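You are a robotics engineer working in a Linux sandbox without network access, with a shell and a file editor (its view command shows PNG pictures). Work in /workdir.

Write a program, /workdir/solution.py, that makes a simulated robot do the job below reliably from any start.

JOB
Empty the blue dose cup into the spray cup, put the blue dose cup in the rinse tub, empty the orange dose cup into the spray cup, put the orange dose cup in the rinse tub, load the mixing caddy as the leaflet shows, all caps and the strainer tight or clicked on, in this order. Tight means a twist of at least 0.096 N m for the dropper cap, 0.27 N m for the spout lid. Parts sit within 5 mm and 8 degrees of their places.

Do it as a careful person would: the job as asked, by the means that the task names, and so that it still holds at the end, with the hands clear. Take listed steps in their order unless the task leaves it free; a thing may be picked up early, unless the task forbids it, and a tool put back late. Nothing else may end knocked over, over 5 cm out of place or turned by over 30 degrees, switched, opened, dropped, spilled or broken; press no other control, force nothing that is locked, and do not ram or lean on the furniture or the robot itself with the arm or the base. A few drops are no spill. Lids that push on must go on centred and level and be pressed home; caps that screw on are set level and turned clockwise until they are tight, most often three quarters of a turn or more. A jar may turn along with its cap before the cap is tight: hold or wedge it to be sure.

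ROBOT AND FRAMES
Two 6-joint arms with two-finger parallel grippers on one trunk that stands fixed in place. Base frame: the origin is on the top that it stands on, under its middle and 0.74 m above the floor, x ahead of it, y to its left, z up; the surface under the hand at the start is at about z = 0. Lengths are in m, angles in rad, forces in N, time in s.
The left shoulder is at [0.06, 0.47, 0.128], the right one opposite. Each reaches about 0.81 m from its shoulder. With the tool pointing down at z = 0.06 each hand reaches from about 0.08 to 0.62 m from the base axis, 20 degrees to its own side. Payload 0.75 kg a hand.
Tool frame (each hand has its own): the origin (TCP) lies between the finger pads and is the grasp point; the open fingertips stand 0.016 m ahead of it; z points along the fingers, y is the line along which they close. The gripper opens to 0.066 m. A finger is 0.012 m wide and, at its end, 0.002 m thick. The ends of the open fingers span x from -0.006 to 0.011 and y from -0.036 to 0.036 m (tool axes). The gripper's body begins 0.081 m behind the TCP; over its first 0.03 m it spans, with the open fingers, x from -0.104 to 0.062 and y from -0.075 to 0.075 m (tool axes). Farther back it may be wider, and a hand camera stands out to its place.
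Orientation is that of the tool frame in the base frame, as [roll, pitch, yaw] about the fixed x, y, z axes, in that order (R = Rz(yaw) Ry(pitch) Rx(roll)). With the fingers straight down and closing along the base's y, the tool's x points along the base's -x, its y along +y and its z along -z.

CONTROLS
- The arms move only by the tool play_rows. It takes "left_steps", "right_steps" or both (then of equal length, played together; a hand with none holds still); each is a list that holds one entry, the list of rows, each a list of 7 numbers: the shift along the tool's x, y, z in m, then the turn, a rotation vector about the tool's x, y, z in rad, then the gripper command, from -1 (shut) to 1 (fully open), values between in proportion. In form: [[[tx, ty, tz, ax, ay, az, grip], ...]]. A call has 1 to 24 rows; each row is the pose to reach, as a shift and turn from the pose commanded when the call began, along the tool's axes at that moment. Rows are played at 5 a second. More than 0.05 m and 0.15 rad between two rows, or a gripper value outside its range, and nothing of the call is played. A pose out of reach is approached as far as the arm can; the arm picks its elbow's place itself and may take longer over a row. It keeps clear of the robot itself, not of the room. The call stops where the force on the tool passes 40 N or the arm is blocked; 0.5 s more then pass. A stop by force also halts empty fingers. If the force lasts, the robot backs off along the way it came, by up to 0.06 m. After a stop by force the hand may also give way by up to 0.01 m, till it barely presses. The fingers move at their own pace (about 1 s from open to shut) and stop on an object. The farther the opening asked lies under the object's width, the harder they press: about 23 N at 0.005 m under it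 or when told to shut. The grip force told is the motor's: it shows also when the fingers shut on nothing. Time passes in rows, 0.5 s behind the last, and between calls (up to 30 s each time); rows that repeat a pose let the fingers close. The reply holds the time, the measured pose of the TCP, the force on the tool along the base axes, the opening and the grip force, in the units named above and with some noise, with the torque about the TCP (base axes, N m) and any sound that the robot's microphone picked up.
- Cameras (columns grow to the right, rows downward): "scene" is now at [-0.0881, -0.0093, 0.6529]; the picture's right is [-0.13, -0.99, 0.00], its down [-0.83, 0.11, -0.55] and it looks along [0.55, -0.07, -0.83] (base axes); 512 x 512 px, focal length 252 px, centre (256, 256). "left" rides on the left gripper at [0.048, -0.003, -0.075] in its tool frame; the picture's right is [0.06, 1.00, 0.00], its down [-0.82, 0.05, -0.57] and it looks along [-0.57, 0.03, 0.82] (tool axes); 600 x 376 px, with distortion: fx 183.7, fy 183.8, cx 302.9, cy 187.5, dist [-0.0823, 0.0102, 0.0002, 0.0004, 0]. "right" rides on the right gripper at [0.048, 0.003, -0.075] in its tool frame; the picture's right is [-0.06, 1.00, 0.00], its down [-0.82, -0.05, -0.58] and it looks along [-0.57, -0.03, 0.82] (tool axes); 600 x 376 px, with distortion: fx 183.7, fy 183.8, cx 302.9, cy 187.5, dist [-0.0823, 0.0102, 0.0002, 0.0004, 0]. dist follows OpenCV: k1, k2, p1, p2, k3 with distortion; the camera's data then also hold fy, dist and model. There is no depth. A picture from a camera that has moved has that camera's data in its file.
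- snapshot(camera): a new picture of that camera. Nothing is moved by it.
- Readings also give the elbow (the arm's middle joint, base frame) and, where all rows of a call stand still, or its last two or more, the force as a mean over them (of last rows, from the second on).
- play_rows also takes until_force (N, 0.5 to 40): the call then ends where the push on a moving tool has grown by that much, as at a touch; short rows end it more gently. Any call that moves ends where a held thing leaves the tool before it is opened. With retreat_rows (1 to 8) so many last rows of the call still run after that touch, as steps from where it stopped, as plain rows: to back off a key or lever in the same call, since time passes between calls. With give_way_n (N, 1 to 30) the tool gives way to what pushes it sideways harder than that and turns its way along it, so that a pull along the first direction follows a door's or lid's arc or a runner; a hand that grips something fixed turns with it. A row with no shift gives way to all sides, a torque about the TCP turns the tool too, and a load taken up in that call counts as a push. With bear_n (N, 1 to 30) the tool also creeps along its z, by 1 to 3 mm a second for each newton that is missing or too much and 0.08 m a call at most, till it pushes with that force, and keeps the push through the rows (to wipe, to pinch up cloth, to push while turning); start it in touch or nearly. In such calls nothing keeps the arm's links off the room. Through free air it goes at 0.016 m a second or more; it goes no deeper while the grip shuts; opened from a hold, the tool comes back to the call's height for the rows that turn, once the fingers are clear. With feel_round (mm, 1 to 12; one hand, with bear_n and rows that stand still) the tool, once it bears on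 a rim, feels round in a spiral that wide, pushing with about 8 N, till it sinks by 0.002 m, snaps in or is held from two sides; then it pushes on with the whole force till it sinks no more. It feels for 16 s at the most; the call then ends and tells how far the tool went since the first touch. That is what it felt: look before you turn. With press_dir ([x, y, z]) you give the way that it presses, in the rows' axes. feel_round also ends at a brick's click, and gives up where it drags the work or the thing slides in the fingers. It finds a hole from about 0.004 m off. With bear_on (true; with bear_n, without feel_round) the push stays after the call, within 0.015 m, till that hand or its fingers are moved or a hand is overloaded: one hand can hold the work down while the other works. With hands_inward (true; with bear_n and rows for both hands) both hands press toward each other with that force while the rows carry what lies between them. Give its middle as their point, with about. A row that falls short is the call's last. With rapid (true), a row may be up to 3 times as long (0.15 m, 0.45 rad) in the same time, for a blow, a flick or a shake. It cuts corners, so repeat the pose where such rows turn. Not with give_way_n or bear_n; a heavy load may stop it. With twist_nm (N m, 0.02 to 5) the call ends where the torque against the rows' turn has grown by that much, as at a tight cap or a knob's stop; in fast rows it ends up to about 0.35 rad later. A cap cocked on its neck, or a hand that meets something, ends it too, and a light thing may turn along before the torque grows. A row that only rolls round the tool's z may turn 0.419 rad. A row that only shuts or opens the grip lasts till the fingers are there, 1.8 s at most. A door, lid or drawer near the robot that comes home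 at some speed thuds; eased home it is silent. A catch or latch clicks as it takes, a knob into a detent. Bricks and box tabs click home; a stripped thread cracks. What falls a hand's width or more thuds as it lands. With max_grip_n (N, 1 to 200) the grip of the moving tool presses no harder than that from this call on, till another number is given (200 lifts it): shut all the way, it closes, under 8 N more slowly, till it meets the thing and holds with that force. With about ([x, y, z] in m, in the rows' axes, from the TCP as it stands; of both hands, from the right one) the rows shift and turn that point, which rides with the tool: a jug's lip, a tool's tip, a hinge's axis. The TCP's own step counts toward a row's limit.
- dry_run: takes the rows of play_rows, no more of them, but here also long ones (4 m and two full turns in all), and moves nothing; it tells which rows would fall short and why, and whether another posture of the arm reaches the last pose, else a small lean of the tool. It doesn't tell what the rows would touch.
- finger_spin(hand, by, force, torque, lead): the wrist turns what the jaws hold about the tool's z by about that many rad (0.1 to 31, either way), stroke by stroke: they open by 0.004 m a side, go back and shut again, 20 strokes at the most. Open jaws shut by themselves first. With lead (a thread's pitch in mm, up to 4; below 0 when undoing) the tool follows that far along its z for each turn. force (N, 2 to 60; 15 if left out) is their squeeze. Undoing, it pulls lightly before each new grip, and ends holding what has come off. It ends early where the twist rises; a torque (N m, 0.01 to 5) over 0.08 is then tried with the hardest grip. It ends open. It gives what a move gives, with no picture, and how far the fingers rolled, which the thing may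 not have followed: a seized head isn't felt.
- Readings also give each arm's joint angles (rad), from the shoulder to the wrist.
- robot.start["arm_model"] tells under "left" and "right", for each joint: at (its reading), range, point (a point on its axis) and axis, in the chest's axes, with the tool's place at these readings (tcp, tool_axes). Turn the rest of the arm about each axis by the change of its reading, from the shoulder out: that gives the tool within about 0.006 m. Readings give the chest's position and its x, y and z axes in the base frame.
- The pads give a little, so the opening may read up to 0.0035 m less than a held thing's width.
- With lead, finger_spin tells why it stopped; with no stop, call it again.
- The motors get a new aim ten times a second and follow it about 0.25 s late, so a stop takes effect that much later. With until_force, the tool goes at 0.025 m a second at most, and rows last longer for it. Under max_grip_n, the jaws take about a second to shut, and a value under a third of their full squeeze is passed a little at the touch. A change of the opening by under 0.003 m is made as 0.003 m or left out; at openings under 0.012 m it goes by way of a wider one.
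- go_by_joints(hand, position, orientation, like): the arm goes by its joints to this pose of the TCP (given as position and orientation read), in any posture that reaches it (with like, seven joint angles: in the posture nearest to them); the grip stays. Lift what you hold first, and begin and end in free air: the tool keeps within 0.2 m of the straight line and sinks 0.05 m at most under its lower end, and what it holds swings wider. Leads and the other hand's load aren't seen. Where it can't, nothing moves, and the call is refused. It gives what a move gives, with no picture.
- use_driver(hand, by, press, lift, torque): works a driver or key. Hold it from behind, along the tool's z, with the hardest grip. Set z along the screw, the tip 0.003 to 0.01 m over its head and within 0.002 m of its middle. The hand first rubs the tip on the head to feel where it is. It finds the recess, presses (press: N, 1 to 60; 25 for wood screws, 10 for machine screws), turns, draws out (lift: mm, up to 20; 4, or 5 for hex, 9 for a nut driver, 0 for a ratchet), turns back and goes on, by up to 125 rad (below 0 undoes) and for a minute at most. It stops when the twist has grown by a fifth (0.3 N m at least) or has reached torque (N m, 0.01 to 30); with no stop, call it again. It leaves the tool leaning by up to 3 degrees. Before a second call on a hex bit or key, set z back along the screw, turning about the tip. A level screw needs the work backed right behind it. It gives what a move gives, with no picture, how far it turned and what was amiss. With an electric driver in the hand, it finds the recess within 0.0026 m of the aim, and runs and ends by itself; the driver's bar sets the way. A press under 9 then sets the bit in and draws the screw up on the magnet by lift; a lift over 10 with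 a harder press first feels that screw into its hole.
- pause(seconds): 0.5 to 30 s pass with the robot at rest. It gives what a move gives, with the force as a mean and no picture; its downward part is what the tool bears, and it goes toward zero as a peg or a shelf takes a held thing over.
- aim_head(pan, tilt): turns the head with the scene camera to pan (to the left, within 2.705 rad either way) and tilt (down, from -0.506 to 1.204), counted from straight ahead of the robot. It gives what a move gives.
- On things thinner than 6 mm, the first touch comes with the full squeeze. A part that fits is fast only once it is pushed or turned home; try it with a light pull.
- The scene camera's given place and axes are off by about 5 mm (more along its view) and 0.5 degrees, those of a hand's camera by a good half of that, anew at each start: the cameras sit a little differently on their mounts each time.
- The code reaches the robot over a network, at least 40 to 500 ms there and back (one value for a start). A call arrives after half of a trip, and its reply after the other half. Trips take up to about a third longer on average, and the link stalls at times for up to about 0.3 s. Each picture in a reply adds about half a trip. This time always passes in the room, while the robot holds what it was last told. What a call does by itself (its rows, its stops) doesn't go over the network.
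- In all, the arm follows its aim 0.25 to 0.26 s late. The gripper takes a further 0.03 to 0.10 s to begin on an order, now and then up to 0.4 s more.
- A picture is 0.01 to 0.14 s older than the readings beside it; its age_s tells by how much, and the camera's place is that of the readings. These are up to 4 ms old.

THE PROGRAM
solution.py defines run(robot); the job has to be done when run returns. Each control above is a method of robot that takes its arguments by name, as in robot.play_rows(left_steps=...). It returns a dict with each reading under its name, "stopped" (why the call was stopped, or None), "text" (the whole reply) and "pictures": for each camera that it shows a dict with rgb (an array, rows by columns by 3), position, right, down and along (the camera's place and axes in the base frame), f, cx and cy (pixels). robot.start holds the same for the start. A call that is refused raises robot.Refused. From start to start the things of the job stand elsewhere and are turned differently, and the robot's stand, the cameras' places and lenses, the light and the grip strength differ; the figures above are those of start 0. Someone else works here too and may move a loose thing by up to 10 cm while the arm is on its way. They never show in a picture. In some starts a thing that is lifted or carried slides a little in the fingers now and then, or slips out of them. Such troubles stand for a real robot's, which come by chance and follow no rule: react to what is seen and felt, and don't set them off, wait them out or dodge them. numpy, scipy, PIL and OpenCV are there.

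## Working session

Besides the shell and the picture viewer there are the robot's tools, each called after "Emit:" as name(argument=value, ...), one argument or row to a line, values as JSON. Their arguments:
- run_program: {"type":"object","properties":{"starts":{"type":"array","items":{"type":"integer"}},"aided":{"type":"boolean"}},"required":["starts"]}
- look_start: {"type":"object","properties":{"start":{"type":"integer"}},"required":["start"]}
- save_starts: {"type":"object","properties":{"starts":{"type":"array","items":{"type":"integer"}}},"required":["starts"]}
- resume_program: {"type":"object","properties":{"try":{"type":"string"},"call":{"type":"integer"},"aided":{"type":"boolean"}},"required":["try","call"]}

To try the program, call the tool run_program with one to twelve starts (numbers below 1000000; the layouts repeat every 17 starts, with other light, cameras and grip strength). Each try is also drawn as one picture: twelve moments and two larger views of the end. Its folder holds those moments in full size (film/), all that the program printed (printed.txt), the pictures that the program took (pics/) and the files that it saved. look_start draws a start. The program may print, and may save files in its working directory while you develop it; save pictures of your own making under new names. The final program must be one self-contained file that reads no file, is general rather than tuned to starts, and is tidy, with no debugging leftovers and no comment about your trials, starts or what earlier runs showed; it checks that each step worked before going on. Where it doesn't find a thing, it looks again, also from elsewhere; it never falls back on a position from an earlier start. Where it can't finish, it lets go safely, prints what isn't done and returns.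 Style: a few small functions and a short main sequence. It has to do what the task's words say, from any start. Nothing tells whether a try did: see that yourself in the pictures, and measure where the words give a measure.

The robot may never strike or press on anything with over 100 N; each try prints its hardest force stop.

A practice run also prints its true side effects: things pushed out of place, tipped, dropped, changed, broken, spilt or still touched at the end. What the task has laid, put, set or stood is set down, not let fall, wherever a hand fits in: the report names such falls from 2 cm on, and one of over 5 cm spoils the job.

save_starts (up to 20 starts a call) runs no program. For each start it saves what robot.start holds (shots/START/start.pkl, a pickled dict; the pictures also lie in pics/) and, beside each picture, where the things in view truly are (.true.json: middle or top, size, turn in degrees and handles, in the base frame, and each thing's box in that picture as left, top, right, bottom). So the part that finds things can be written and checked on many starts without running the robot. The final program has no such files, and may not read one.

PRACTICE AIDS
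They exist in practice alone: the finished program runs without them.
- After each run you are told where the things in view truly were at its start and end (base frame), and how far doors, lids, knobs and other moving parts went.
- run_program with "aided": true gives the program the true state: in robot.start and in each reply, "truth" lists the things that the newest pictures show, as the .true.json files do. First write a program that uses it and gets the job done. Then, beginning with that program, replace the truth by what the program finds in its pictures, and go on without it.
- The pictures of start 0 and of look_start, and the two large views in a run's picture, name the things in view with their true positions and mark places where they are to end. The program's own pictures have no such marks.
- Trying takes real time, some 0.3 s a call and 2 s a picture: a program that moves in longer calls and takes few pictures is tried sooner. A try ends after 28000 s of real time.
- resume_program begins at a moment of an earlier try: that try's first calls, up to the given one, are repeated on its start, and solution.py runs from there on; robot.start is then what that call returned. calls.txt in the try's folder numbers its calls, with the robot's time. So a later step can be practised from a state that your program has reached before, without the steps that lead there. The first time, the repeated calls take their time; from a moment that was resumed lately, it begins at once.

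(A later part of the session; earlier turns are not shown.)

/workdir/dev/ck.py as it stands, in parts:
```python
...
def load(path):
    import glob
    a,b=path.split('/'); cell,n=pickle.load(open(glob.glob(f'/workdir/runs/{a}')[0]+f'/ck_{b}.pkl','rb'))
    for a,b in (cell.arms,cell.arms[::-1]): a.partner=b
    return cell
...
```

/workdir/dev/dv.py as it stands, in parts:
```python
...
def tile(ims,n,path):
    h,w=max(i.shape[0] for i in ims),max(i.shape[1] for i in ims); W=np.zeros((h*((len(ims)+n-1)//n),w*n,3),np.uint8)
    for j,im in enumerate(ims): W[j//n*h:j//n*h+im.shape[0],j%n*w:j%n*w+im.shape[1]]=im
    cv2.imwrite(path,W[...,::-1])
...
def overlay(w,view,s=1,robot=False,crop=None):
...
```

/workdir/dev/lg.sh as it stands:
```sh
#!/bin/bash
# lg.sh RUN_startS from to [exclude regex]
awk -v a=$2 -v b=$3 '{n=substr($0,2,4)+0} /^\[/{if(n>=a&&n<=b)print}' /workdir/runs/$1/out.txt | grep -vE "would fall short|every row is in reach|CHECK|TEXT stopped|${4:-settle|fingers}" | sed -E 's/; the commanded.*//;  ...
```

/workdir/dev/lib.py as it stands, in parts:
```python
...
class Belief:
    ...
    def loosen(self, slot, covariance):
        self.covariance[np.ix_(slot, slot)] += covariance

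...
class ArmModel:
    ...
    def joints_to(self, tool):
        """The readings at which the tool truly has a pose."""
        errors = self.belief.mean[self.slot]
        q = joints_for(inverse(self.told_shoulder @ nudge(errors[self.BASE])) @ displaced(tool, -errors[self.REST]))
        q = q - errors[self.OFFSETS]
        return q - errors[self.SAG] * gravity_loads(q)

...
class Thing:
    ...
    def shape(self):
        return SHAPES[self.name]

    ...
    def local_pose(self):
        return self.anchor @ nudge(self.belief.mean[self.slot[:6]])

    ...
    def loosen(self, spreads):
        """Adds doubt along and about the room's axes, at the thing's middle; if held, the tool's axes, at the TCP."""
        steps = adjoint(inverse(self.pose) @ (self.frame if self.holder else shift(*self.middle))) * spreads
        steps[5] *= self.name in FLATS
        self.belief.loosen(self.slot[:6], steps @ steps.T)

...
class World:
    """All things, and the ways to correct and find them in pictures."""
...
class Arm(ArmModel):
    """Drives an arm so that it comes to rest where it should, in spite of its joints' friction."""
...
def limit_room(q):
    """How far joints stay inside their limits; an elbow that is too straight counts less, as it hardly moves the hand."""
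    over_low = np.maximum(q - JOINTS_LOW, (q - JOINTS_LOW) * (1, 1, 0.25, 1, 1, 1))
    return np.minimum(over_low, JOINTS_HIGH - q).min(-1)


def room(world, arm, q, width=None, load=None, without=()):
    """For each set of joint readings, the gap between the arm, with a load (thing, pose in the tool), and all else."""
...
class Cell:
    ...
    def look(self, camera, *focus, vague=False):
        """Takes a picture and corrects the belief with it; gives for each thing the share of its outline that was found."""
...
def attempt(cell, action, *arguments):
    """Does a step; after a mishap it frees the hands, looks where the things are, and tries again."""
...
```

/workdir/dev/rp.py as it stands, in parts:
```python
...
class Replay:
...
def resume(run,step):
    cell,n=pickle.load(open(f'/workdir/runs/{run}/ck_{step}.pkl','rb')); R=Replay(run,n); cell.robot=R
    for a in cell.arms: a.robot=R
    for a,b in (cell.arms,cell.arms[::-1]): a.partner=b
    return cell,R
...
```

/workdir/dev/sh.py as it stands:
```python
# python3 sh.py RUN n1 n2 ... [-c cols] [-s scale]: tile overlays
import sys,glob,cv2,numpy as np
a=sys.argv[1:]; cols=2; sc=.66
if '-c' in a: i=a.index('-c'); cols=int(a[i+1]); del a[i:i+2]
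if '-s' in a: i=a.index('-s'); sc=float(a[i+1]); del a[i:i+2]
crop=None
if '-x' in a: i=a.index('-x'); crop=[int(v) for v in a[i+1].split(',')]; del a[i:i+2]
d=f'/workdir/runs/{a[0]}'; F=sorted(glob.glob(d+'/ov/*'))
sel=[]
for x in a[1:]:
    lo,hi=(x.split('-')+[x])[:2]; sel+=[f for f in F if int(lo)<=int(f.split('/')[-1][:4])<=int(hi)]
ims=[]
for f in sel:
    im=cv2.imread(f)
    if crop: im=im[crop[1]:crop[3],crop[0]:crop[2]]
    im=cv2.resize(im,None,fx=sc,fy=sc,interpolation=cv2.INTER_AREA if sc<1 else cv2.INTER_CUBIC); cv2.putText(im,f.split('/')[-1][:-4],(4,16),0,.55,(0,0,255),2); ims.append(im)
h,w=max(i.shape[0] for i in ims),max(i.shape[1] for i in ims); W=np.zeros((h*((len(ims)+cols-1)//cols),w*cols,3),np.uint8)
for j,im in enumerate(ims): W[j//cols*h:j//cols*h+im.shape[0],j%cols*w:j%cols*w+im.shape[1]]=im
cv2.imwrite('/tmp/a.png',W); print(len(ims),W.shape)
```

```bash
cd /workdir/dev; export OMP_NUM_THREADS=1; cat > bs2.py <<'E'
from rp import *
ims=[]
for key in sys.argv[1:]:
    s,run,n,name,share,ref=pickle.load(open(f'/tmp/held/042_start{key}.pkl','rb'))
    R=Replay(run,n-1); cell,camera,focus=pickle.loads(s); cell.robot=R; t=cell.world[name]; p0=t.local_pose
    sh=cell.look(camera,*focus); g=gap(p0,t.local_pose)
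    print(key,name,round(share,2),round(sh.get(t,0),2),'foot',(t.local_pose[:3,3]*1000).round(1),'was',(p0[:3,3]*1000).round(1),'rot',(g[3:]/DEG).round(1),'level',cell.world.belief.mean[t.slot[6]])
    ims.append(overlay(cell.world,cell.view,crop=(t.middle,t.shape.reach*1.5,600)))
tile(ims,3,'/tmp/a.png')
E
python3 bs2.py 38_742 38_745 38_754 36_730 36_733 36_740 36_771 36_1008 36_1017
```

```text
38_742 spray cup 0.53 0.86 foot [ 2.2 -0.  95.9] was [ 0.2 -0.  72.5] rot [-0.7  0.5  0. ] level 0.006621711101745458
38_745 spray cup 0.49 0.9 foot [-1.5  0.6 95.2] was [-2.8  0.6 68.7] rot [-1.   1.1 -0. ] level 0.006627460231241955
38_754 spray cup 0.42 0.96 foot [-4.4  5.9 77. ] was [-2.5  0.6 68.7] rot [ 5.7  0.7 -0.1] level 0.006638696920152983
36_730 spray cup 0.56 0.56 foot [ 0.3 -1.6 72. ] was [-0.9  0.  70.5] rot [-0.2  1.1 -0. ] level 0.006667693776091482
36_733 spray cup 0.81 0.81 foot [ 0.5 -1.5 71.3] was [ 0.3 -1.6 72. ] rot [ 0.2 -1.  -0. ] level 0.006658464339257561
36_740 spray cup 0.65 0.85 foot [-1.2 -0.9 70.9] was [ 0.5 -1.5 71.3] rot [-0.  -0.1 -0. ] level 0.006656385732895819
36_771 spout lid 0.46 0.87 foot [ 0.5 -1.8 39.3] was [-0.6  0.  38.5] rot [-0.2  1.1 -0. ] level 0.0
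36_1008 strainer 0.7 0.7 foot [-21.2  -0.9  24.4] was [-13.9  -0.1  13.5] rot [0.7 4.9 0. ] level 0.0
36_1017 strainer 0.08 0.08 foot [-21.2  -0.9  24.3] was [-21.2  -0.9  24.4] rot [0. 0. 0.] level 0.0
```

View /tmp/a.png

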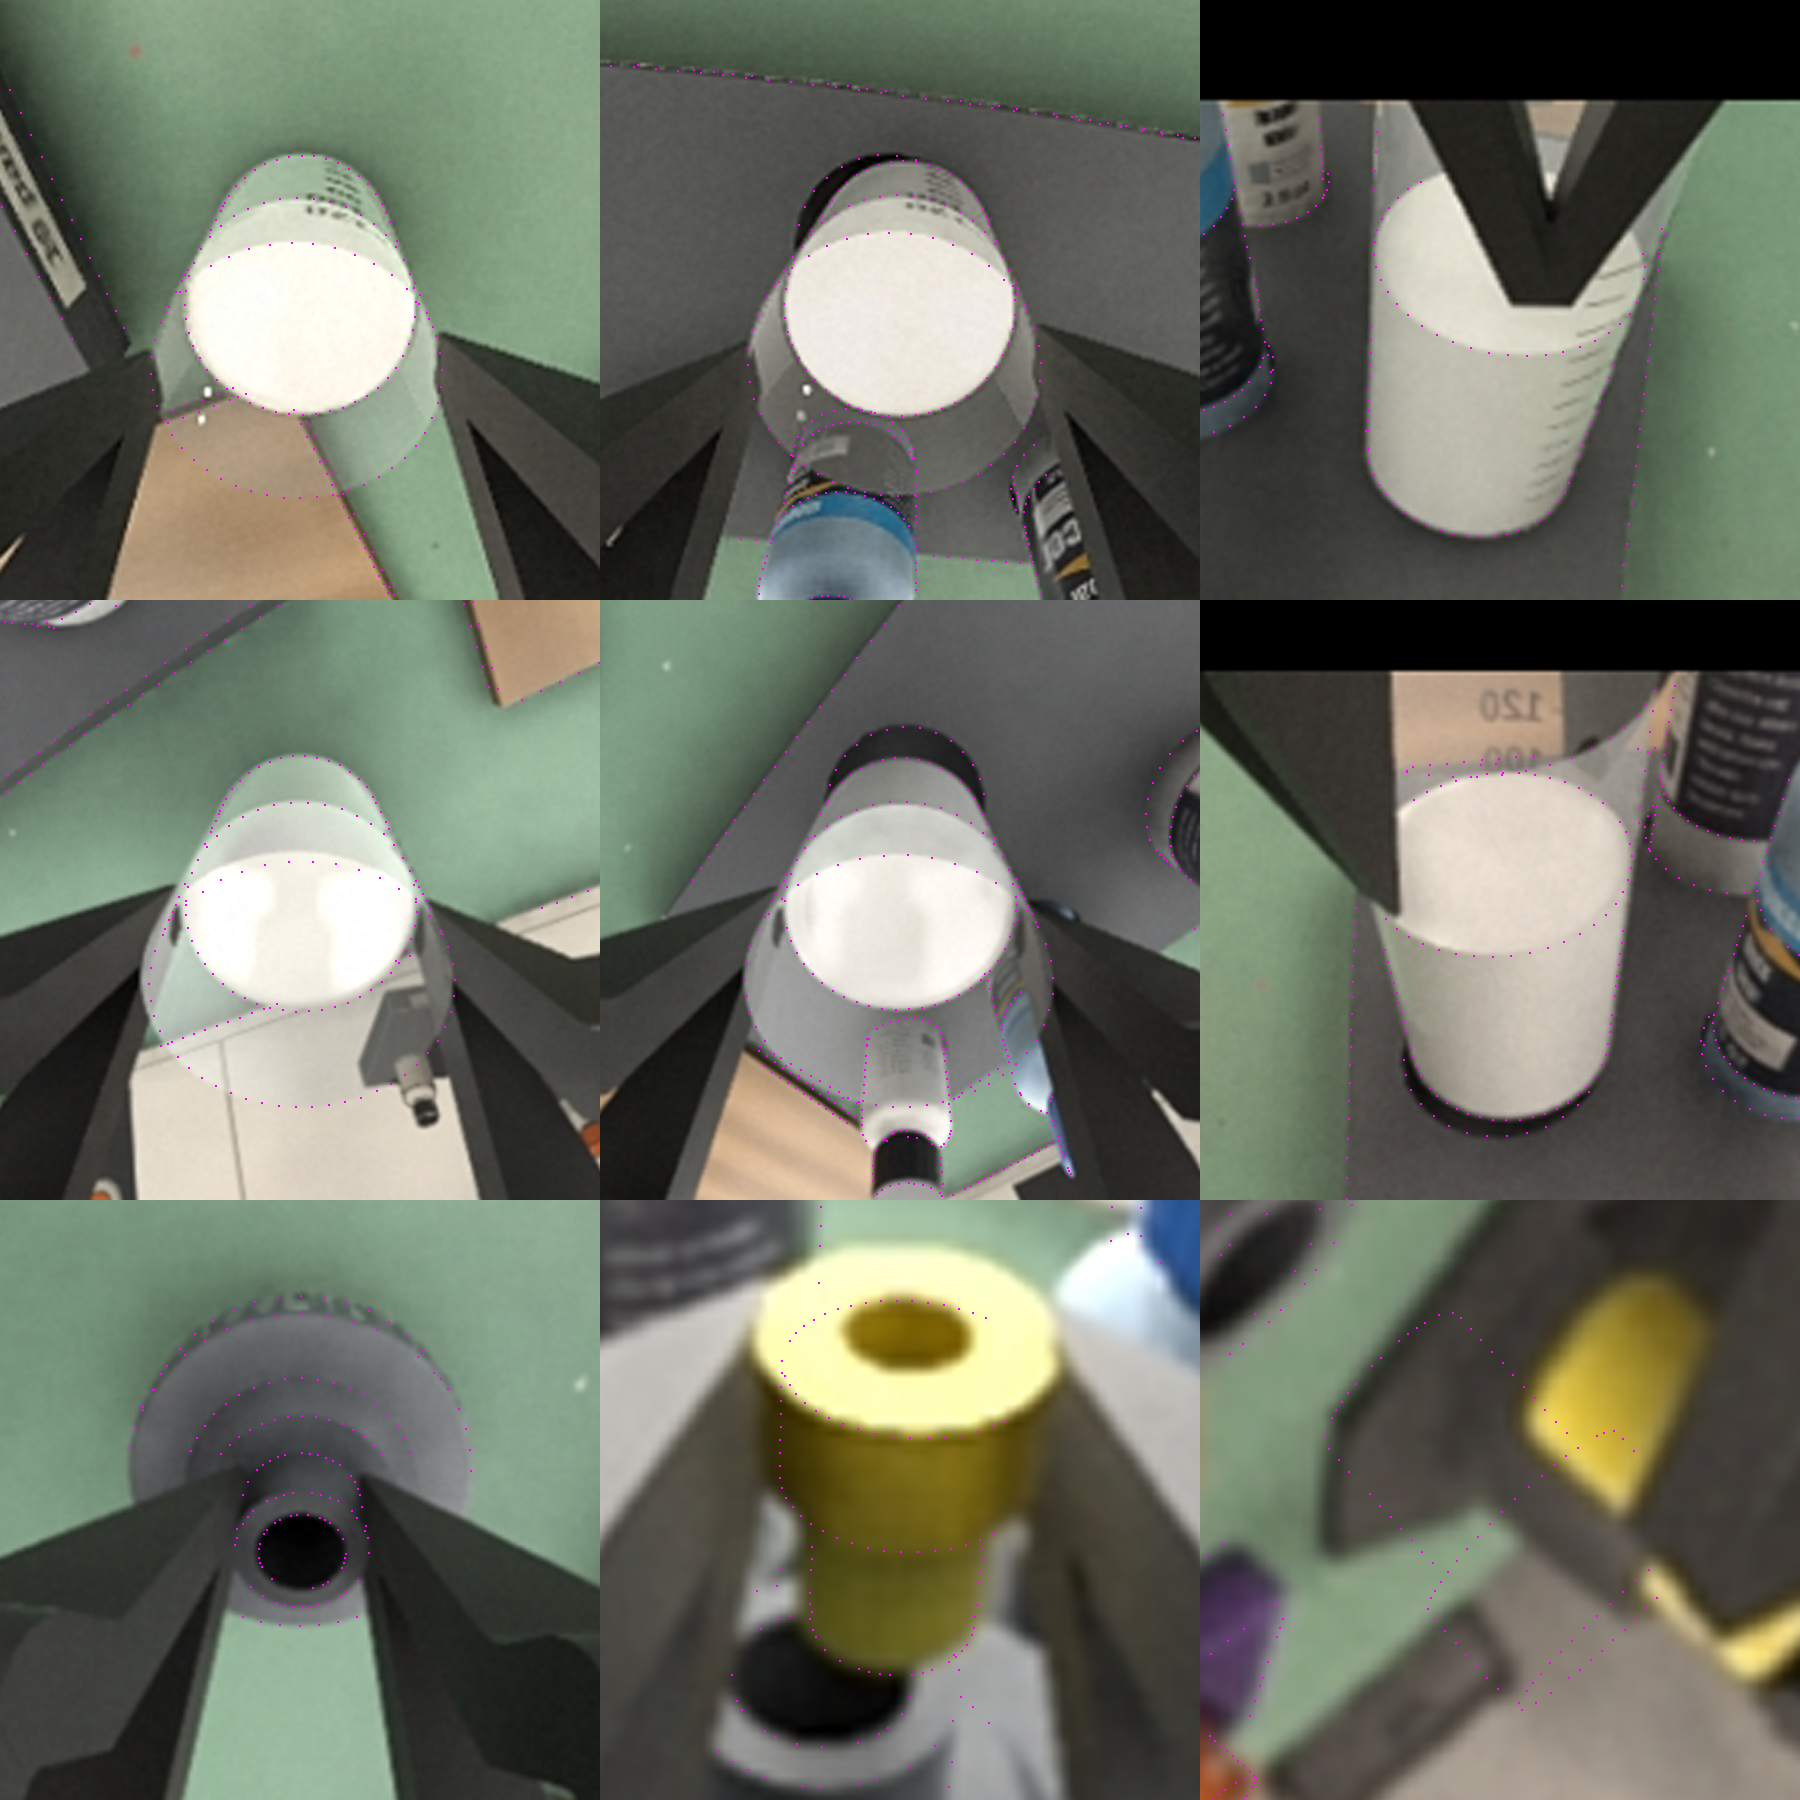

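```bash
cd /workdir/dev; export OMP_NUM_THREADS=1; W=170 ./lg.sh 042_start36 967 1110 | head -70; cat > bs3.py <<'E'
from rp import *
ims=[]
key=sys.argv[1]
s,run,n,name,share,ref=pickle.load(open(f'/tmp/held/042_start{key}.pkl','rb'))
R=Replay(run,n-1); cell,camera,focus=pickle.loads(s); cell.robot=R; t=cell.world[name]; p0=t.local_pose
_c=World.correct
def correct(self,view,things,**k):
    if not ims: ims.append(overlay(self,view,crop=(C,t.shape.reach*1.8,450)))
    r=_c(self,view,things,**k)
    if t in things: print(len(things),list(k),round(r.get(t,-1),2),(t.local_pose[:3,3]*1000).round(1),(gap(p0,t.local_pose)[3:]/DEG).round(1)); ims.append(overlay(self,view,crop=(C,t.shape.reach*1.8,450)))
    return r
World.correct=correct; C=t.middle
sh=cell.look(camera,*focus)
tile(ims[:12],4,'/tmp/a.png')
E
python3 bs3.py 36_1008
```

```text
[ 967] STEP 16 click the strainer in real 2297
[ 967] pick strainer hold(left,grip(w17,l80),1)
[ 967] approach strainer hold(left,grip(w17,l80),1)
[ 970] look left strai:95
[ 977] look left strai:95
[ 986] look left strai:90(1.1,1.8)
[ 986] set_down strainer seat(capped spray cup,[0.294 0.043 0.105])
[ 989] look left cap_spr:85 strai:63
[ 997] look right strai:83(2.0,2.2)
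[ 997] lower strainer seat(capped spray cup,[0.293 0.043 0.105])
[1006] -> False
[1008] look left cap_pai:24 cap_spr:82 strai:70(13.2,4.9)
[1017] look right strai:8
[1017] lower strainer seat(capped spray cup,[0.293 0.043 0.105])
[1027] -> True
[1027] let_go strainer capped spray cup
[1031] look left strai:0
[1035] press strainer function
[1037] look left strai:0
[1049] inspect strainer
[1051] look left strai:0
[1053] look left strai:0
[1053] -> 0.33
[1053] INSPECTED strainer 0.33 agree 0.00 rate -0.17 base [-15.7 -55.9 -80.1]
[1053] recover keep_load=1
[1055] find capped spray cup
[1055] inspect capped spray cup
[1057] look left strai:0
[1059] look left strai:0
[1059] -> 1.254
[1059] INSPECTED capped spray cup 1.25 agree 0.92 rate 0.22 base [ -0.8 2.7 -12.1]
[1059] find strainer
[1060] inspect strainer
[1062] look left strai:0
[1064] look left cap_red:40 strai:0
[1064] -> 0.33
[1064] INSPECTED strainer 0.33 agree 0.00 rate -0.16 base [-15.6 -56. -80. ]
[1069] look left strai:0
[1071] look left strai:0
[1074] look left strai:0
[1076] look left strai:0
[1076] reconsidered strainer [0.293 0.043 0.108] 0 -> [ 0.282 -0.005 0.038] 81
[1076] inspect strainer
[1080] look right strai:50(2.6,5.2)
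[1082] look right 
[1082] reconsidered strainer [ 0.284 -0.004 0.039] 85 -> [ 0.276 -0.025 0.037] 78
[1082] -> 0.8107
[1082] INSPECTED strainer 0.81 agree 0.81 rate 0.92 [-1. 1.8 -0.5]
[1084] pick strainer hold(left,grip(w17,l80),1)
[1084] approach strainer hold(left,grip(w17,l80),1)
[1087] look left strai:85(0.8,1.4)
[1094] look left strai:96
[1099] look left cap_pai:49 strai:86(1.5,0.3)
[1099] set_down strainer seat(capped spray cup,[0.293 0.043 0.105])
[1103] look left cap_spr:83 strai:67
13 ['vague_slot'] 0.56 [-13.6  -1.1  14.2] [ 0.4 -0.4  0. ]
1 [] 0.56 [-13.6  -1.1  14.2] [ 0.4 -0.4  0. ]
1 ['vague_slot'] 0.7 [-21.2  -0.9  24.4] [0.7 4.9 0. ]
1 ['vague_slot'] 0.55 [-21.8   1.7  27. ] [2.1 5.7 0. ]
1 ['vague_slot'] 0.57 [-18.4  -1.2  21.8] [-1.  -6.5 -0. ]
1 ['vague_slot'] 0.31 [-21.9  -0.7  14.5] [-0.8  1.5 -0. ]
1 ['vague_slot'] 0.35 [-25.7   0.8  14.6] [0.3 8.4 0. ]
1 ['vague_slot'] 0.41 [-27.1   0.8  17.3] [0.2 5.4 0. ]
1 ['vague_slot'] 0.4 [-28.4   0.7  20.7] [0.3 1.5 0. ]
```

View /tmp/a.png

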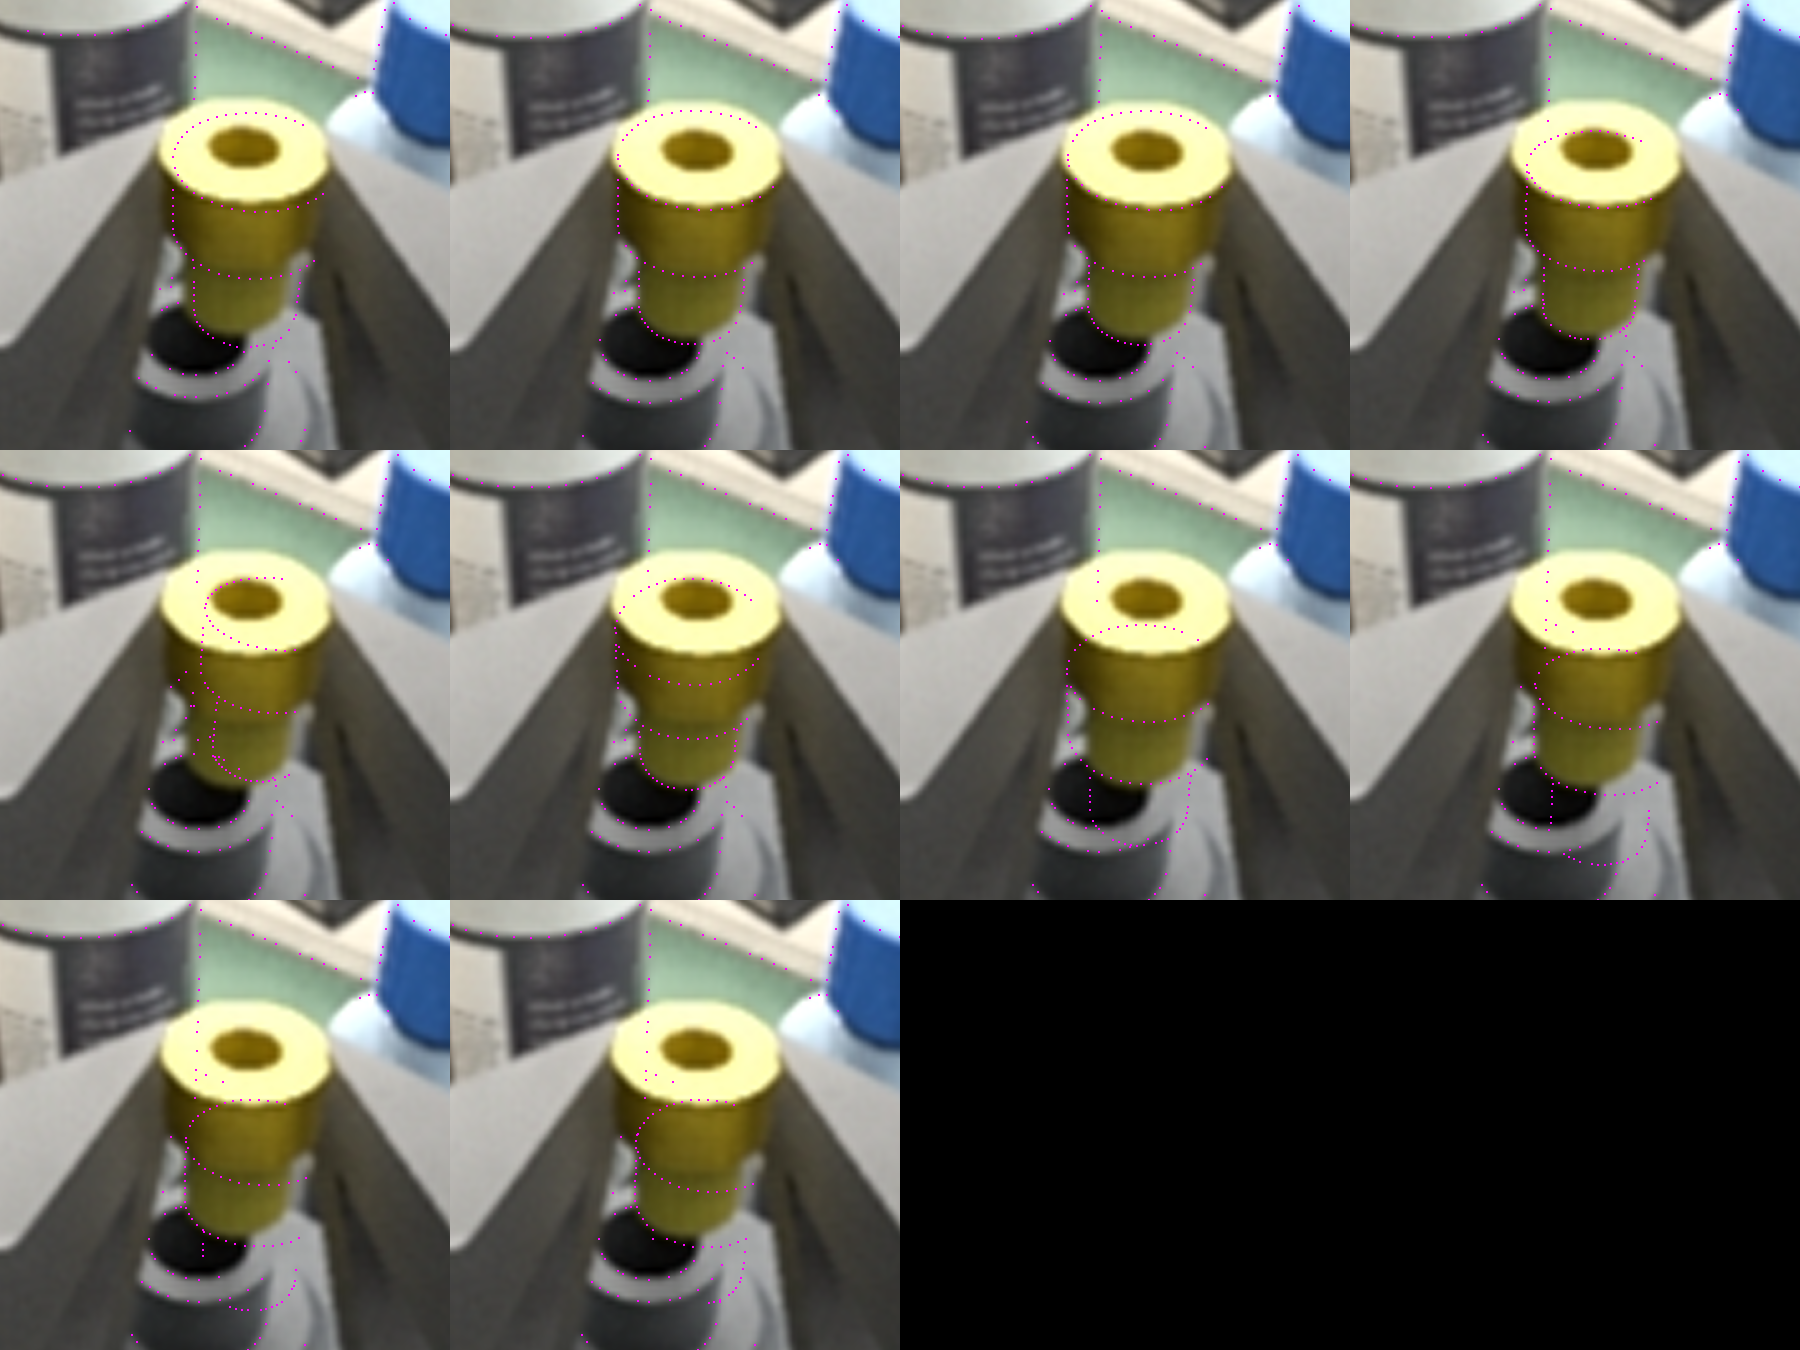

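```bash
cd /workdir/dev; export OMP_NUM_THREADS=1; cat > bs4.py <<'E'
from rp import *
from collections import defaultdict
F=sorted(glob.glob('/tmp/held/*.pkl'),key=lambda f:(f.split('_')[1],int(f.split('_')[2][:-4]))); RP={}; seen=defaultdict(int); out=defaultdict(list)
for f in F:
    s,run,n,name,share,ref=pickle.load(open(f,'rb'))
    seen[run,name]+=1
    if seen[run,name]>2: continue
    R=RP.get(run) or RP.setdefault(run,Replay(run,0))
    cell,camera,focus=pickle.loads(s); cell.robot=R; R.n=n-1; t=cell.world[name]
    if camera is not t.holder: continue
    t.loosen(np.array([1*MM,1.5*MM,1*MM,1*DEG,2*DEG,1*DEG]))
    sh=cell.look(camera,*focus).get(t,0)
    P=t.local_pose; a=P[:3,2]; p=P[:3,3]; g=p+a*((np.array([0,0,.005])-p)@a)
    out[run[9:],camera.name].append(f'{name[:4]}:{g[1]*1000:.1f}/{a[1]/DEG:.1f}({sh*100:.0f})')
for k,v in sorted(out.items()): print(k,' '.join(v))
E
python3 bs4.py
```

```text
('22', 'left') blue:-0.1/-0.2(98) blue:-0.1/-0.3(100) oran:0.0/-1.0(100) oran:0.3/-0.6(98) redu:-0.2/-0.5(76) redu:-0.3/-0.5(86) spra:-0.3/0.0(86) spra:-0.3/-0.0(85) spou:-0.0/0.5(89) spou:-0.0/-0.4(82) stra:-0.2/-0.4(92) stra:-0.2/-0.6(88) dust:-0.0/0.1(89) dust:-0.2/-0.2(94)
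('22', 'right') glos:-0.0/0.8(86) glos:-0.0/0.8(84) pain:-0.1/-0.3(83) pain:-0.1/-0.2(85) oran:-0.1/-0.4(96) oran:-0.1/0.0(91) blue:-0.1/-0.0(95) blue:-0.1/0.5(86) blac:-0.1/0.2(84) blac:-0.1/0.2(85)
('33', 'left') blue:0.6/-0.5(94) blue:0.6/-0.0(100) oran:0.8/-0.3(100) oran:0.7/0.2(100) blac:0.8/0.3(87) blac:0.7/0.1(97) spra:0.8/1.1(94) spra:0.6/1.3(86) stra:0.7/1.1(86) stra:0.5/-0.0(84) dust:0.6/0.1(92) dust:0.5/-0.0(100)
('33', 'right') redu:0.2/0.0(83) redu:0.2/0.0(84) glos:0.2/0.2(63) glos:0.2/-0.3(87) pain:0.2/0.1(88) pain:0.2/0.2(84) oran:0.2/-0.3(91) oran:0.2/-0.5(88) blue:0.1/-0.1(93) blue:0.1/0.1(83) spou:0.2/-0.5(92) spou:0.2/-0.1(91)
('34', 'left') spra:0.9/0.5(92) spra:1.0/0.6(89)
('36', 'left') blue:-1.4/-0.1(100) blue:-1.6/-0.7(96) oran:-1.1/-0.4(100) oran:-1.0/-1.1(100) spra:-1.4/0.2(78) spra:-1.4/0.1(86) spou:-1.2/1.2(89) spou:-1.2/0.4(89) stra:-1.1/-0.6(90) stra:-1.3/0.1(58) dust:-1.0/0.5(94) dust:-1.3/-0.6(89)
('36', 'right') redu:0.2/-0.4(73) redu:0.4/-0.5(75) glos:0.3/0.1(82) glos:0.4/0.2(90) pain:0.4/0.6(82) pain:0.3/0.2(92) oran:0.5/0.7(90) oran:0.4/1.1(95) blue:0.3/-0.0(88) blue:0.3/-0.2(98) blac:0.1/-0.8(67) blac:0.1/-1.1(67)
('37', 'left') spra:0.8/-0.5(88) spra:0.8/-0.3(79)
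('38', 'right') spra:-0.2/-0.4(66) spra:0.2/-0.3(90)
('40', 'left') blue:1.3/-0.2(100) blue:1.3/-0.2(100) oran:1.3/-0.2(100) oran:1.3/-0.2(100) spra:1.2/0.2(87) spra:1.1/0.0(81) spou:1.1/0.6(91) spou:1.1/-0.3(90) stra:1.0/1.1(85) stra:0.9/0.9(82) dust:1.1/-0.3(91) dust:1.1/-0.1(96)
('40', 'right') redu:-0.0/0.6(89) redu:-0.2/0.4(69) glos:0.0/0.8(88) glos:0.0/0.7(87) pain:-0.1/0.2(82) pain:-0.1/0.2(82) oran:-0.2/-0.1(96) oran:-0.1/0.2(91) blue:0.1/0.1(85) blue:-0.0/0.4(84) blac:-0.0/-0.3(89) blac:-0.0/-0.2(91)
('41', 'left') spra:0.3/0.3(81) spra:0.3/0.2(84)
('42', 'right') spra:-0.4/-0.4(78) spra:-0.5/-0.4(76)
('43', 'left') spra:-0.7/-0.0(85) spra:-0.8/0.3(80)
('44', 'left') spra:-0.9/0.1(91) spra:-0.9/-0.1(85)
('47', 'left') spra:-0.9/0.2(92) spra:-0.9/0.2(90)
```

```bash
cd /workdir/dev; W=130 ./lg.sh 042_start36 1103 1440 "fingers|inspect |find |INSPECTED" | grep -v "^\[[ 0-9]*\] lower" | cut -c1-110 | head -110; python3 sh.py 042_start36 997 1103-1135 -c 3 -s 1.0 -x 150,100,750,500
```

```text
[1103] look left cap_spr:83 strai:67
[1109] settle left calls 6 err [-3.2 -3.8 -0.2] [ 24. -13. -5.]
[1111] look right cap_pai:21 strai:78
[1117] settle left calls 6 err [-2. -5.2 -0.1] [ 24. -12. -19.]
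[1120] -> False
[1122] look left cap_spr:82 strai:70
[1128] settle left calls 6 err [-1.8 -4. -0.1] [ 20. -9. -19.]
[1130] look right strai:61
[1136] settle left calls 6 err [-2.1 -5.1 -0.1] [28. -9. -9.]
[1139] -> False
[1141] look left cap_spr:87 strai:66
[1147] settle left calls 6 err [-2.2 -4.7 0.4] [ 24. -9. -12.]
[1148] look right strai:78
[1154] settle left calls 6 err [-2.2 -4.9 0.1] [ 25. -12. -13.]
[1157] -> False
[1159] look left cap_red:42 cap_spr:90 strai:68
[1165] settle left calls 6 err [-1.6 -4.9 0.4] [ 22. -7. -12.]
[1166] look right strai:77
[1172] settle left calls 6 err [-2.2 -5. -0. ] [ 24. -12. -10.]
[1175] -> False
[1177] look left cap_spr:82 strai:69
[1183] settle left calls 6 err [-3. -4.5 -0.3] [ 22. -14. -12.]
[1184] look right strai:84
[1190] settle left calls 6 err [-1.5 -4.8 0.5] [ 27. -13. -12.]
[1193] -> False
[1195] look left cap_red:47 cap_spr:89 strai:66
[1201] settle left calls 6 err [-2.4 -4.6 -0.3] [ 24. -13. -14.]
[1202] look right strai:75
[1208] settle left calls 6 err [-2.3 -4.5 -0.1] [ 24. -10. -17.]
[1211] -> False
[1213] look left cap_spr:85 strai:67
[1219] settle left calls 6 err [-1.8 -5.5 -0.1] [ 29. -11. -18.]
[1220] look right strai:90
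[1226] settle left calls 6 err [-2.3 -4.7 -0.3] [ 24. -11. -10.]
[1229] -> False
[1230] TROUBLE the strainer does not go onto its place
[1230] recover keep_load=2
[1233] look left strai:70(13.5,4.6)
[1237] look right 
[1239] look right 
[1239] -> 1.23
[1240] set_down strainer seat(capped spray cup,[0.295 0.043 0.105])
[1240] TROUBLE the left arm cannot bring the strainer to its place
[1240] recover keep_load=0
[1240] park strainer
[1240] stopover strainer 0
[1240] -> (seat(None,[0.201 0.1 0.006]),..)
[1249] settle left calls 6 err [-0.8 1.8 0.6] [ -6. -7. -16.]
[1253] -> True
[1253] let_go strainer
[1257] look left strai:100(7.6,1.5)
[1261] look left strai:90(2.3,0.1)
[1263] look left 
[1263] -> 0.8884
[1264] pick strainer hold(left,grip(w17,l55),1)
[1264] approach strainer hold(left,grip(w17,l55),1)
[1266] look left strai:100
[1272] settle left calls 6 err [1.1 0.3 2.7] [-8. 1. 4.]
[1273] look left strai:93
[1275] settle left calls 2 err [0.8 0.4 0.6] [-6. 2. -1.]
[1278] look left bot_boa:41 strai:86(2.0,1.7)
[1278] set_down strainer seat(capped spray cup,[0.295 0.043 0.105])
[1282] look left cap_spr:88 strai:95
[1285] settle left calls 3 err [0.2 0.7 0.8] [ 2. -2. 12.]
[1287] look right strai:42
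[1293] settle left calls 6 err [ 0.3 -0.2 -0.2] [ 2. 1. -2.]
[1296] -> False
[1298] look left cap_spr:89 strai:86
[1301] settle left calls 3 err [-0.1 -0.4 0.2] [ 1. 3. -4.]
[1303] look right strai:43
[1306] settle left calls 3 err [ 0.1 -0.4 -0.1] [ 7. -1. 1.]
[1309] -> False
[1311] look left cap_spr:77 strai:88
[1314] settle left calls 3 err [-0.6 0.5 0.1] [ 4. -1. 1.]
[1315] look right strai:52
[1317] settle left calls 2 err [-0.1 -0.3 0. ] [-0. 3. 2.]
[1320] -> False
[1322] look left cap_spr:79 strai:84
[1325] settle left calls 3 err [-1.1 -0. 0.5] [ 7. 4. -2.]
[1326] look right strai:40
[1332] settle left calls 6 err [ 0.8 -1.1 0.6] [3. 5. 5.]
[1335] -> False
[1337] look left cap_spr:80 strai:86
[1339] settle left calls 2 err [ 0.5 -0.3 -0.8] [-2. -3. -3.]
[1340] look right strai:54
[1346] settle left calls 6 err [ 1.2 1. -0.9] [-3. -2. -6.]
[1349] -> False
[1351] look left cap_spr:81 strai:90
[1357] settle left calls 6 err [ 1.6 1.2 -1.3] [-3. 0. -6.]
[1358] look right strai:50
[1362] settle left calls 4 err [ 0.8 0. -0.4] [ 1. -1. -6.]
[1365] -> False
[1367] look left cap_spr:86 strai:86
[1369] settle left calls 2 err [ 0.5 0.2 -0.6] [ 1. -1. -4.]
[1370] look right strai:41
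[1375] settle left calls 5 err [ 0.5 0.2 -0.6] [-1. -2. -3.]
[1378] -> False
[1379] TROUBLE the strainer does not go onto its place
[1379] recover keep_load=1
[1382] look left strai:86
[1385] look right 
[1387] look right 
[1387] -> 1.227
[1388] set_down strainer seat(capped spray cup,[0.295 0.042 0.105])
[1391] look left cap_spr:95 strai:91
[1395] settle left calls 4 err [-0.3 0. 0.2] [ 5. 2. -2.]
[1397] look right cap_pai:24
[1398] settle left calls 1 err [-0.7 -0.3 0.3] [-1. -1. 3.]
[1401] -> False
[1403] look left cap_spr:92 strai:96
5 (800, 1800, 3)
```

View /tmp/a.png

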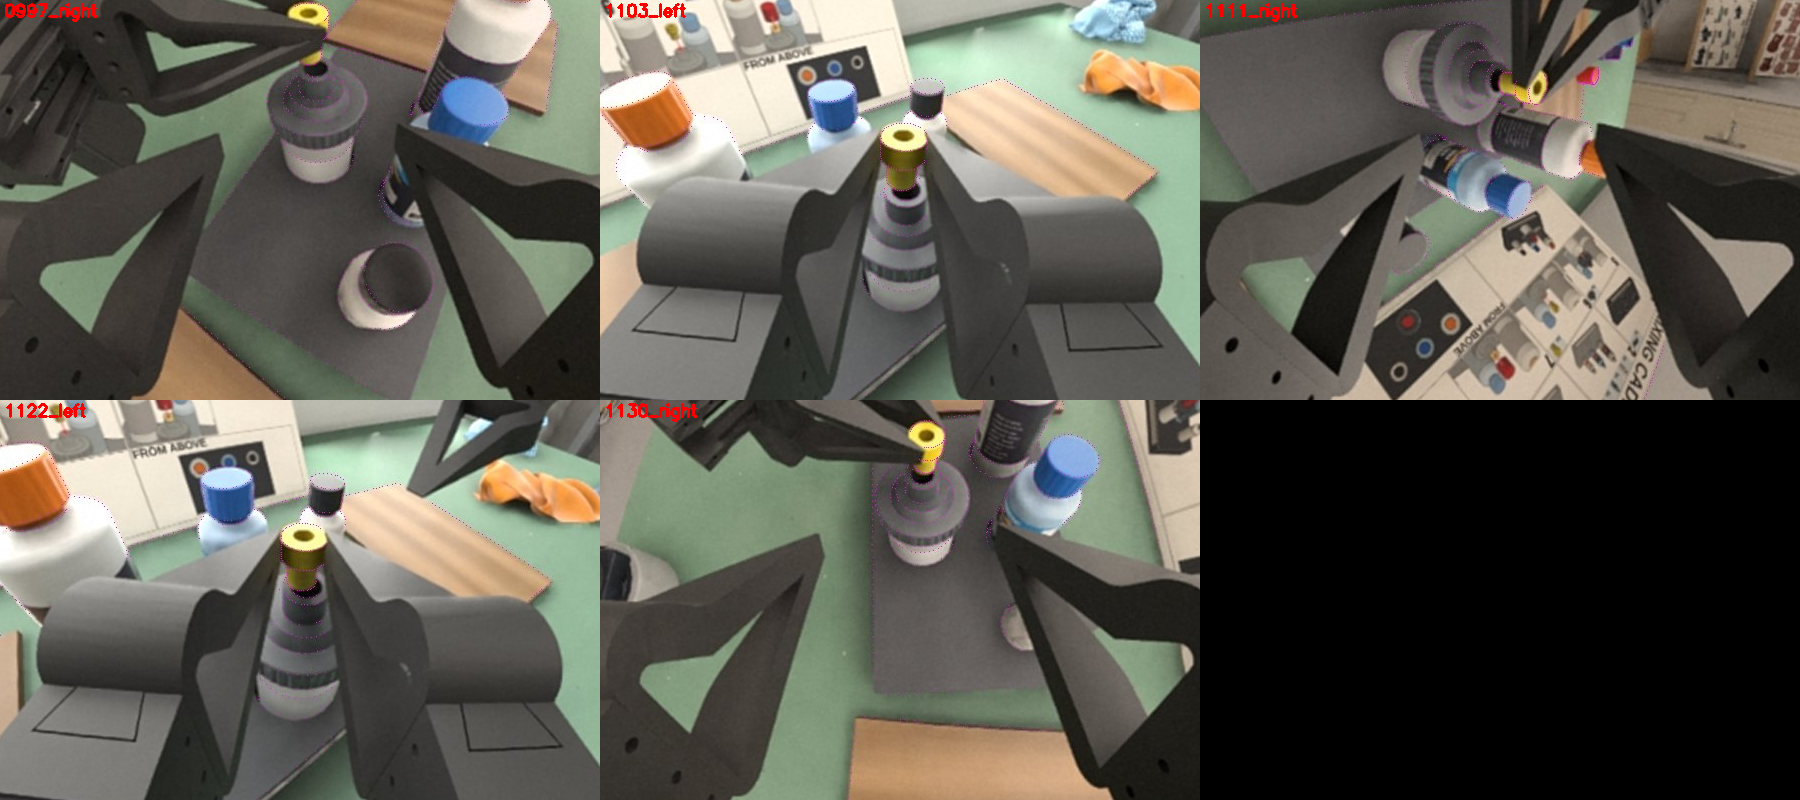

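```bash
cd /workdir/dev; export OMP_NUM_THREADS=1; grep -n "JOINTS_LOW\|JOINTS_HIGH" ../src/p1_geometry.py; cat > x1.py <<'E'
from rp import *
cell,R=resume('042_start36',16)
_s=Arm.settle
def settle(self,tool,*a,**k):
    _s(self,tool,*a,**k)
    if 990<R.n<1010 or 1100<R.n<1125: q=self.joints_to(tool); print(R.n,'want',q.round(3),'is',self.q.round(3),'cmd',self.command.round(3),'room %.3f'%limit_room(q),'gap %.1f'%(1000*room(cell.world,self,self.q,without=[cell.world['spray cup']])))
    if R.n>1125: raise End
Arm.settle=settle
try: attempt(cell,*cell.steps[0][1:])
except End as e: print(e)
print(R.log[1109][2]['text'][:1500]); print(R.start['arm_model']['left'])
E
cp lib.py /tmp/lib_new.py; cp ../bak/lib_042.py lib.py; python3 x1.py; cp /tmp/lib_new.py lib.py
```

```text
121:JOINTS_LOW = np.array([-2.6, -1.7, 0.55, -2.9, 0.2, -2.95])
122:JOINTS_HIGH = np.array([2.6, 1.17, 3.0, 2.9, 2.14, 2.95])
995 want [-1.485  0.825  1.122  1.247  1.88   1.091] is [-1.485  0.827  1.094  1.25   1.887  1.099] cmd [-1.49   0.794  1.154  1.252  1.848  1.078] room 0.260 gap 35.0
1003 want [-1.487  0.839  1.133  1.275  1.892  1.076] is [-1.487  0.843  1.107  1.27   1.895  1.081] cmd [-1.494  0.798  1.165  1.276  1.855  1.057] room 0.248 gap 18.2
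1109 want [-1.37   0.219  2.266  2.322  0.923  0.502] is [-1.373  0.222  2.264  2.285  0.926  0.518] cmd [-1.351  0.209  2.283  2.362  0.902  0.469] room 0.578 gap 35.0
1117 want [-1.369  0.233  2.269  2.336  0.938  0.482] is [-1.368  0.231  2.269  2.303  0.937  0.484] cmd [-1.347  0.223  2.289  2.376  0.918  0.442] room 0.564 gap 35.0

clock: 2619.2
left_position: [0.2694, 0.0393, 0.138]
left_orientation: [-2.939, -1.409, -0.92]
left_contact_force: [0.6, 3.1, -1.2]
left_ft_torque: [-0.02, 0.0, -0.02]
left_width: 0.0147
left_finger_force: 32.4
left_joint angles: [1.372, 0.223, 0.0, 2.262, -2.285, 0.925, -0.52]
left_elbow: [0.085, 0.348, 0.407]
right_position: [0.2738, -0.4783, 0.3299]
right_orientation: [3.135, 0.041, 3.117]
right_contact_force: [-0.1, 0.0, 0.3]
right_ft_torque: [0.03, 0.03, 0.01]
right_width: 0.066
right_finger_force: 0.0
right_joint angles: [-0.047, -0.443, 0.0, 1.658, 0.009, 1.888, -0.019]
right_elbow: [-0.0148, -0.466, 0.4249]
left joints allow a turn about the tool's z of: [2.443, -3.491]
chest position: [0.0001, -0.0001, 0.128]
chest axes: [[1.0, 0.0, 0.0], [0.0, 1.0, 0.0], [0.0, 0.0, 1.0]]
head pan, tilt: [0.065, 0.993]
{'at': [0.62518, -0.21345, 0.0, 1.42646, 0.00175, 1.93662, 0.62413], 'range': [[-3.05433, 3.05433], [-1.81514, 1.22173], [0.0, 0.0], [0.03491, 3.10669], [-3.05433, 3.05433], [-1.8326, 2.19911], [-3.05433, 3.05433]], 'point': [[0.06, 0.47, -0.048], [0.06, 0.47, 0.0], [0.06, 0.47, 0.0], [0.0557, 0.4731, 0.3058], [0.2076, 0.3635, 0.3759], [0.2835, 0.3087, 0.4109], [0.2827, 0.309, 0.3062]], 'axis': [[0.0, 0.0, -1.0], [0.5852, 0.8109, 0.0], [0.0, 0.0, 0.0], [0.5852, 0.8109, 0.0], [-0.7595, 0.5481, -0.3502], [0.5857, 0.8105, -0.0017], [0.0075, -0.0033, 1.0]], 'slides': [False, False, False, False, False, False, False], 'tcp': [0.2821, 0.3093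, 0.2112], 'tool_axes': [[-1.0, 0.0008, 0.0067], [0.0008, 1.0, 0.0033], [-0.0067, 0.0033, -1.0]]}
```

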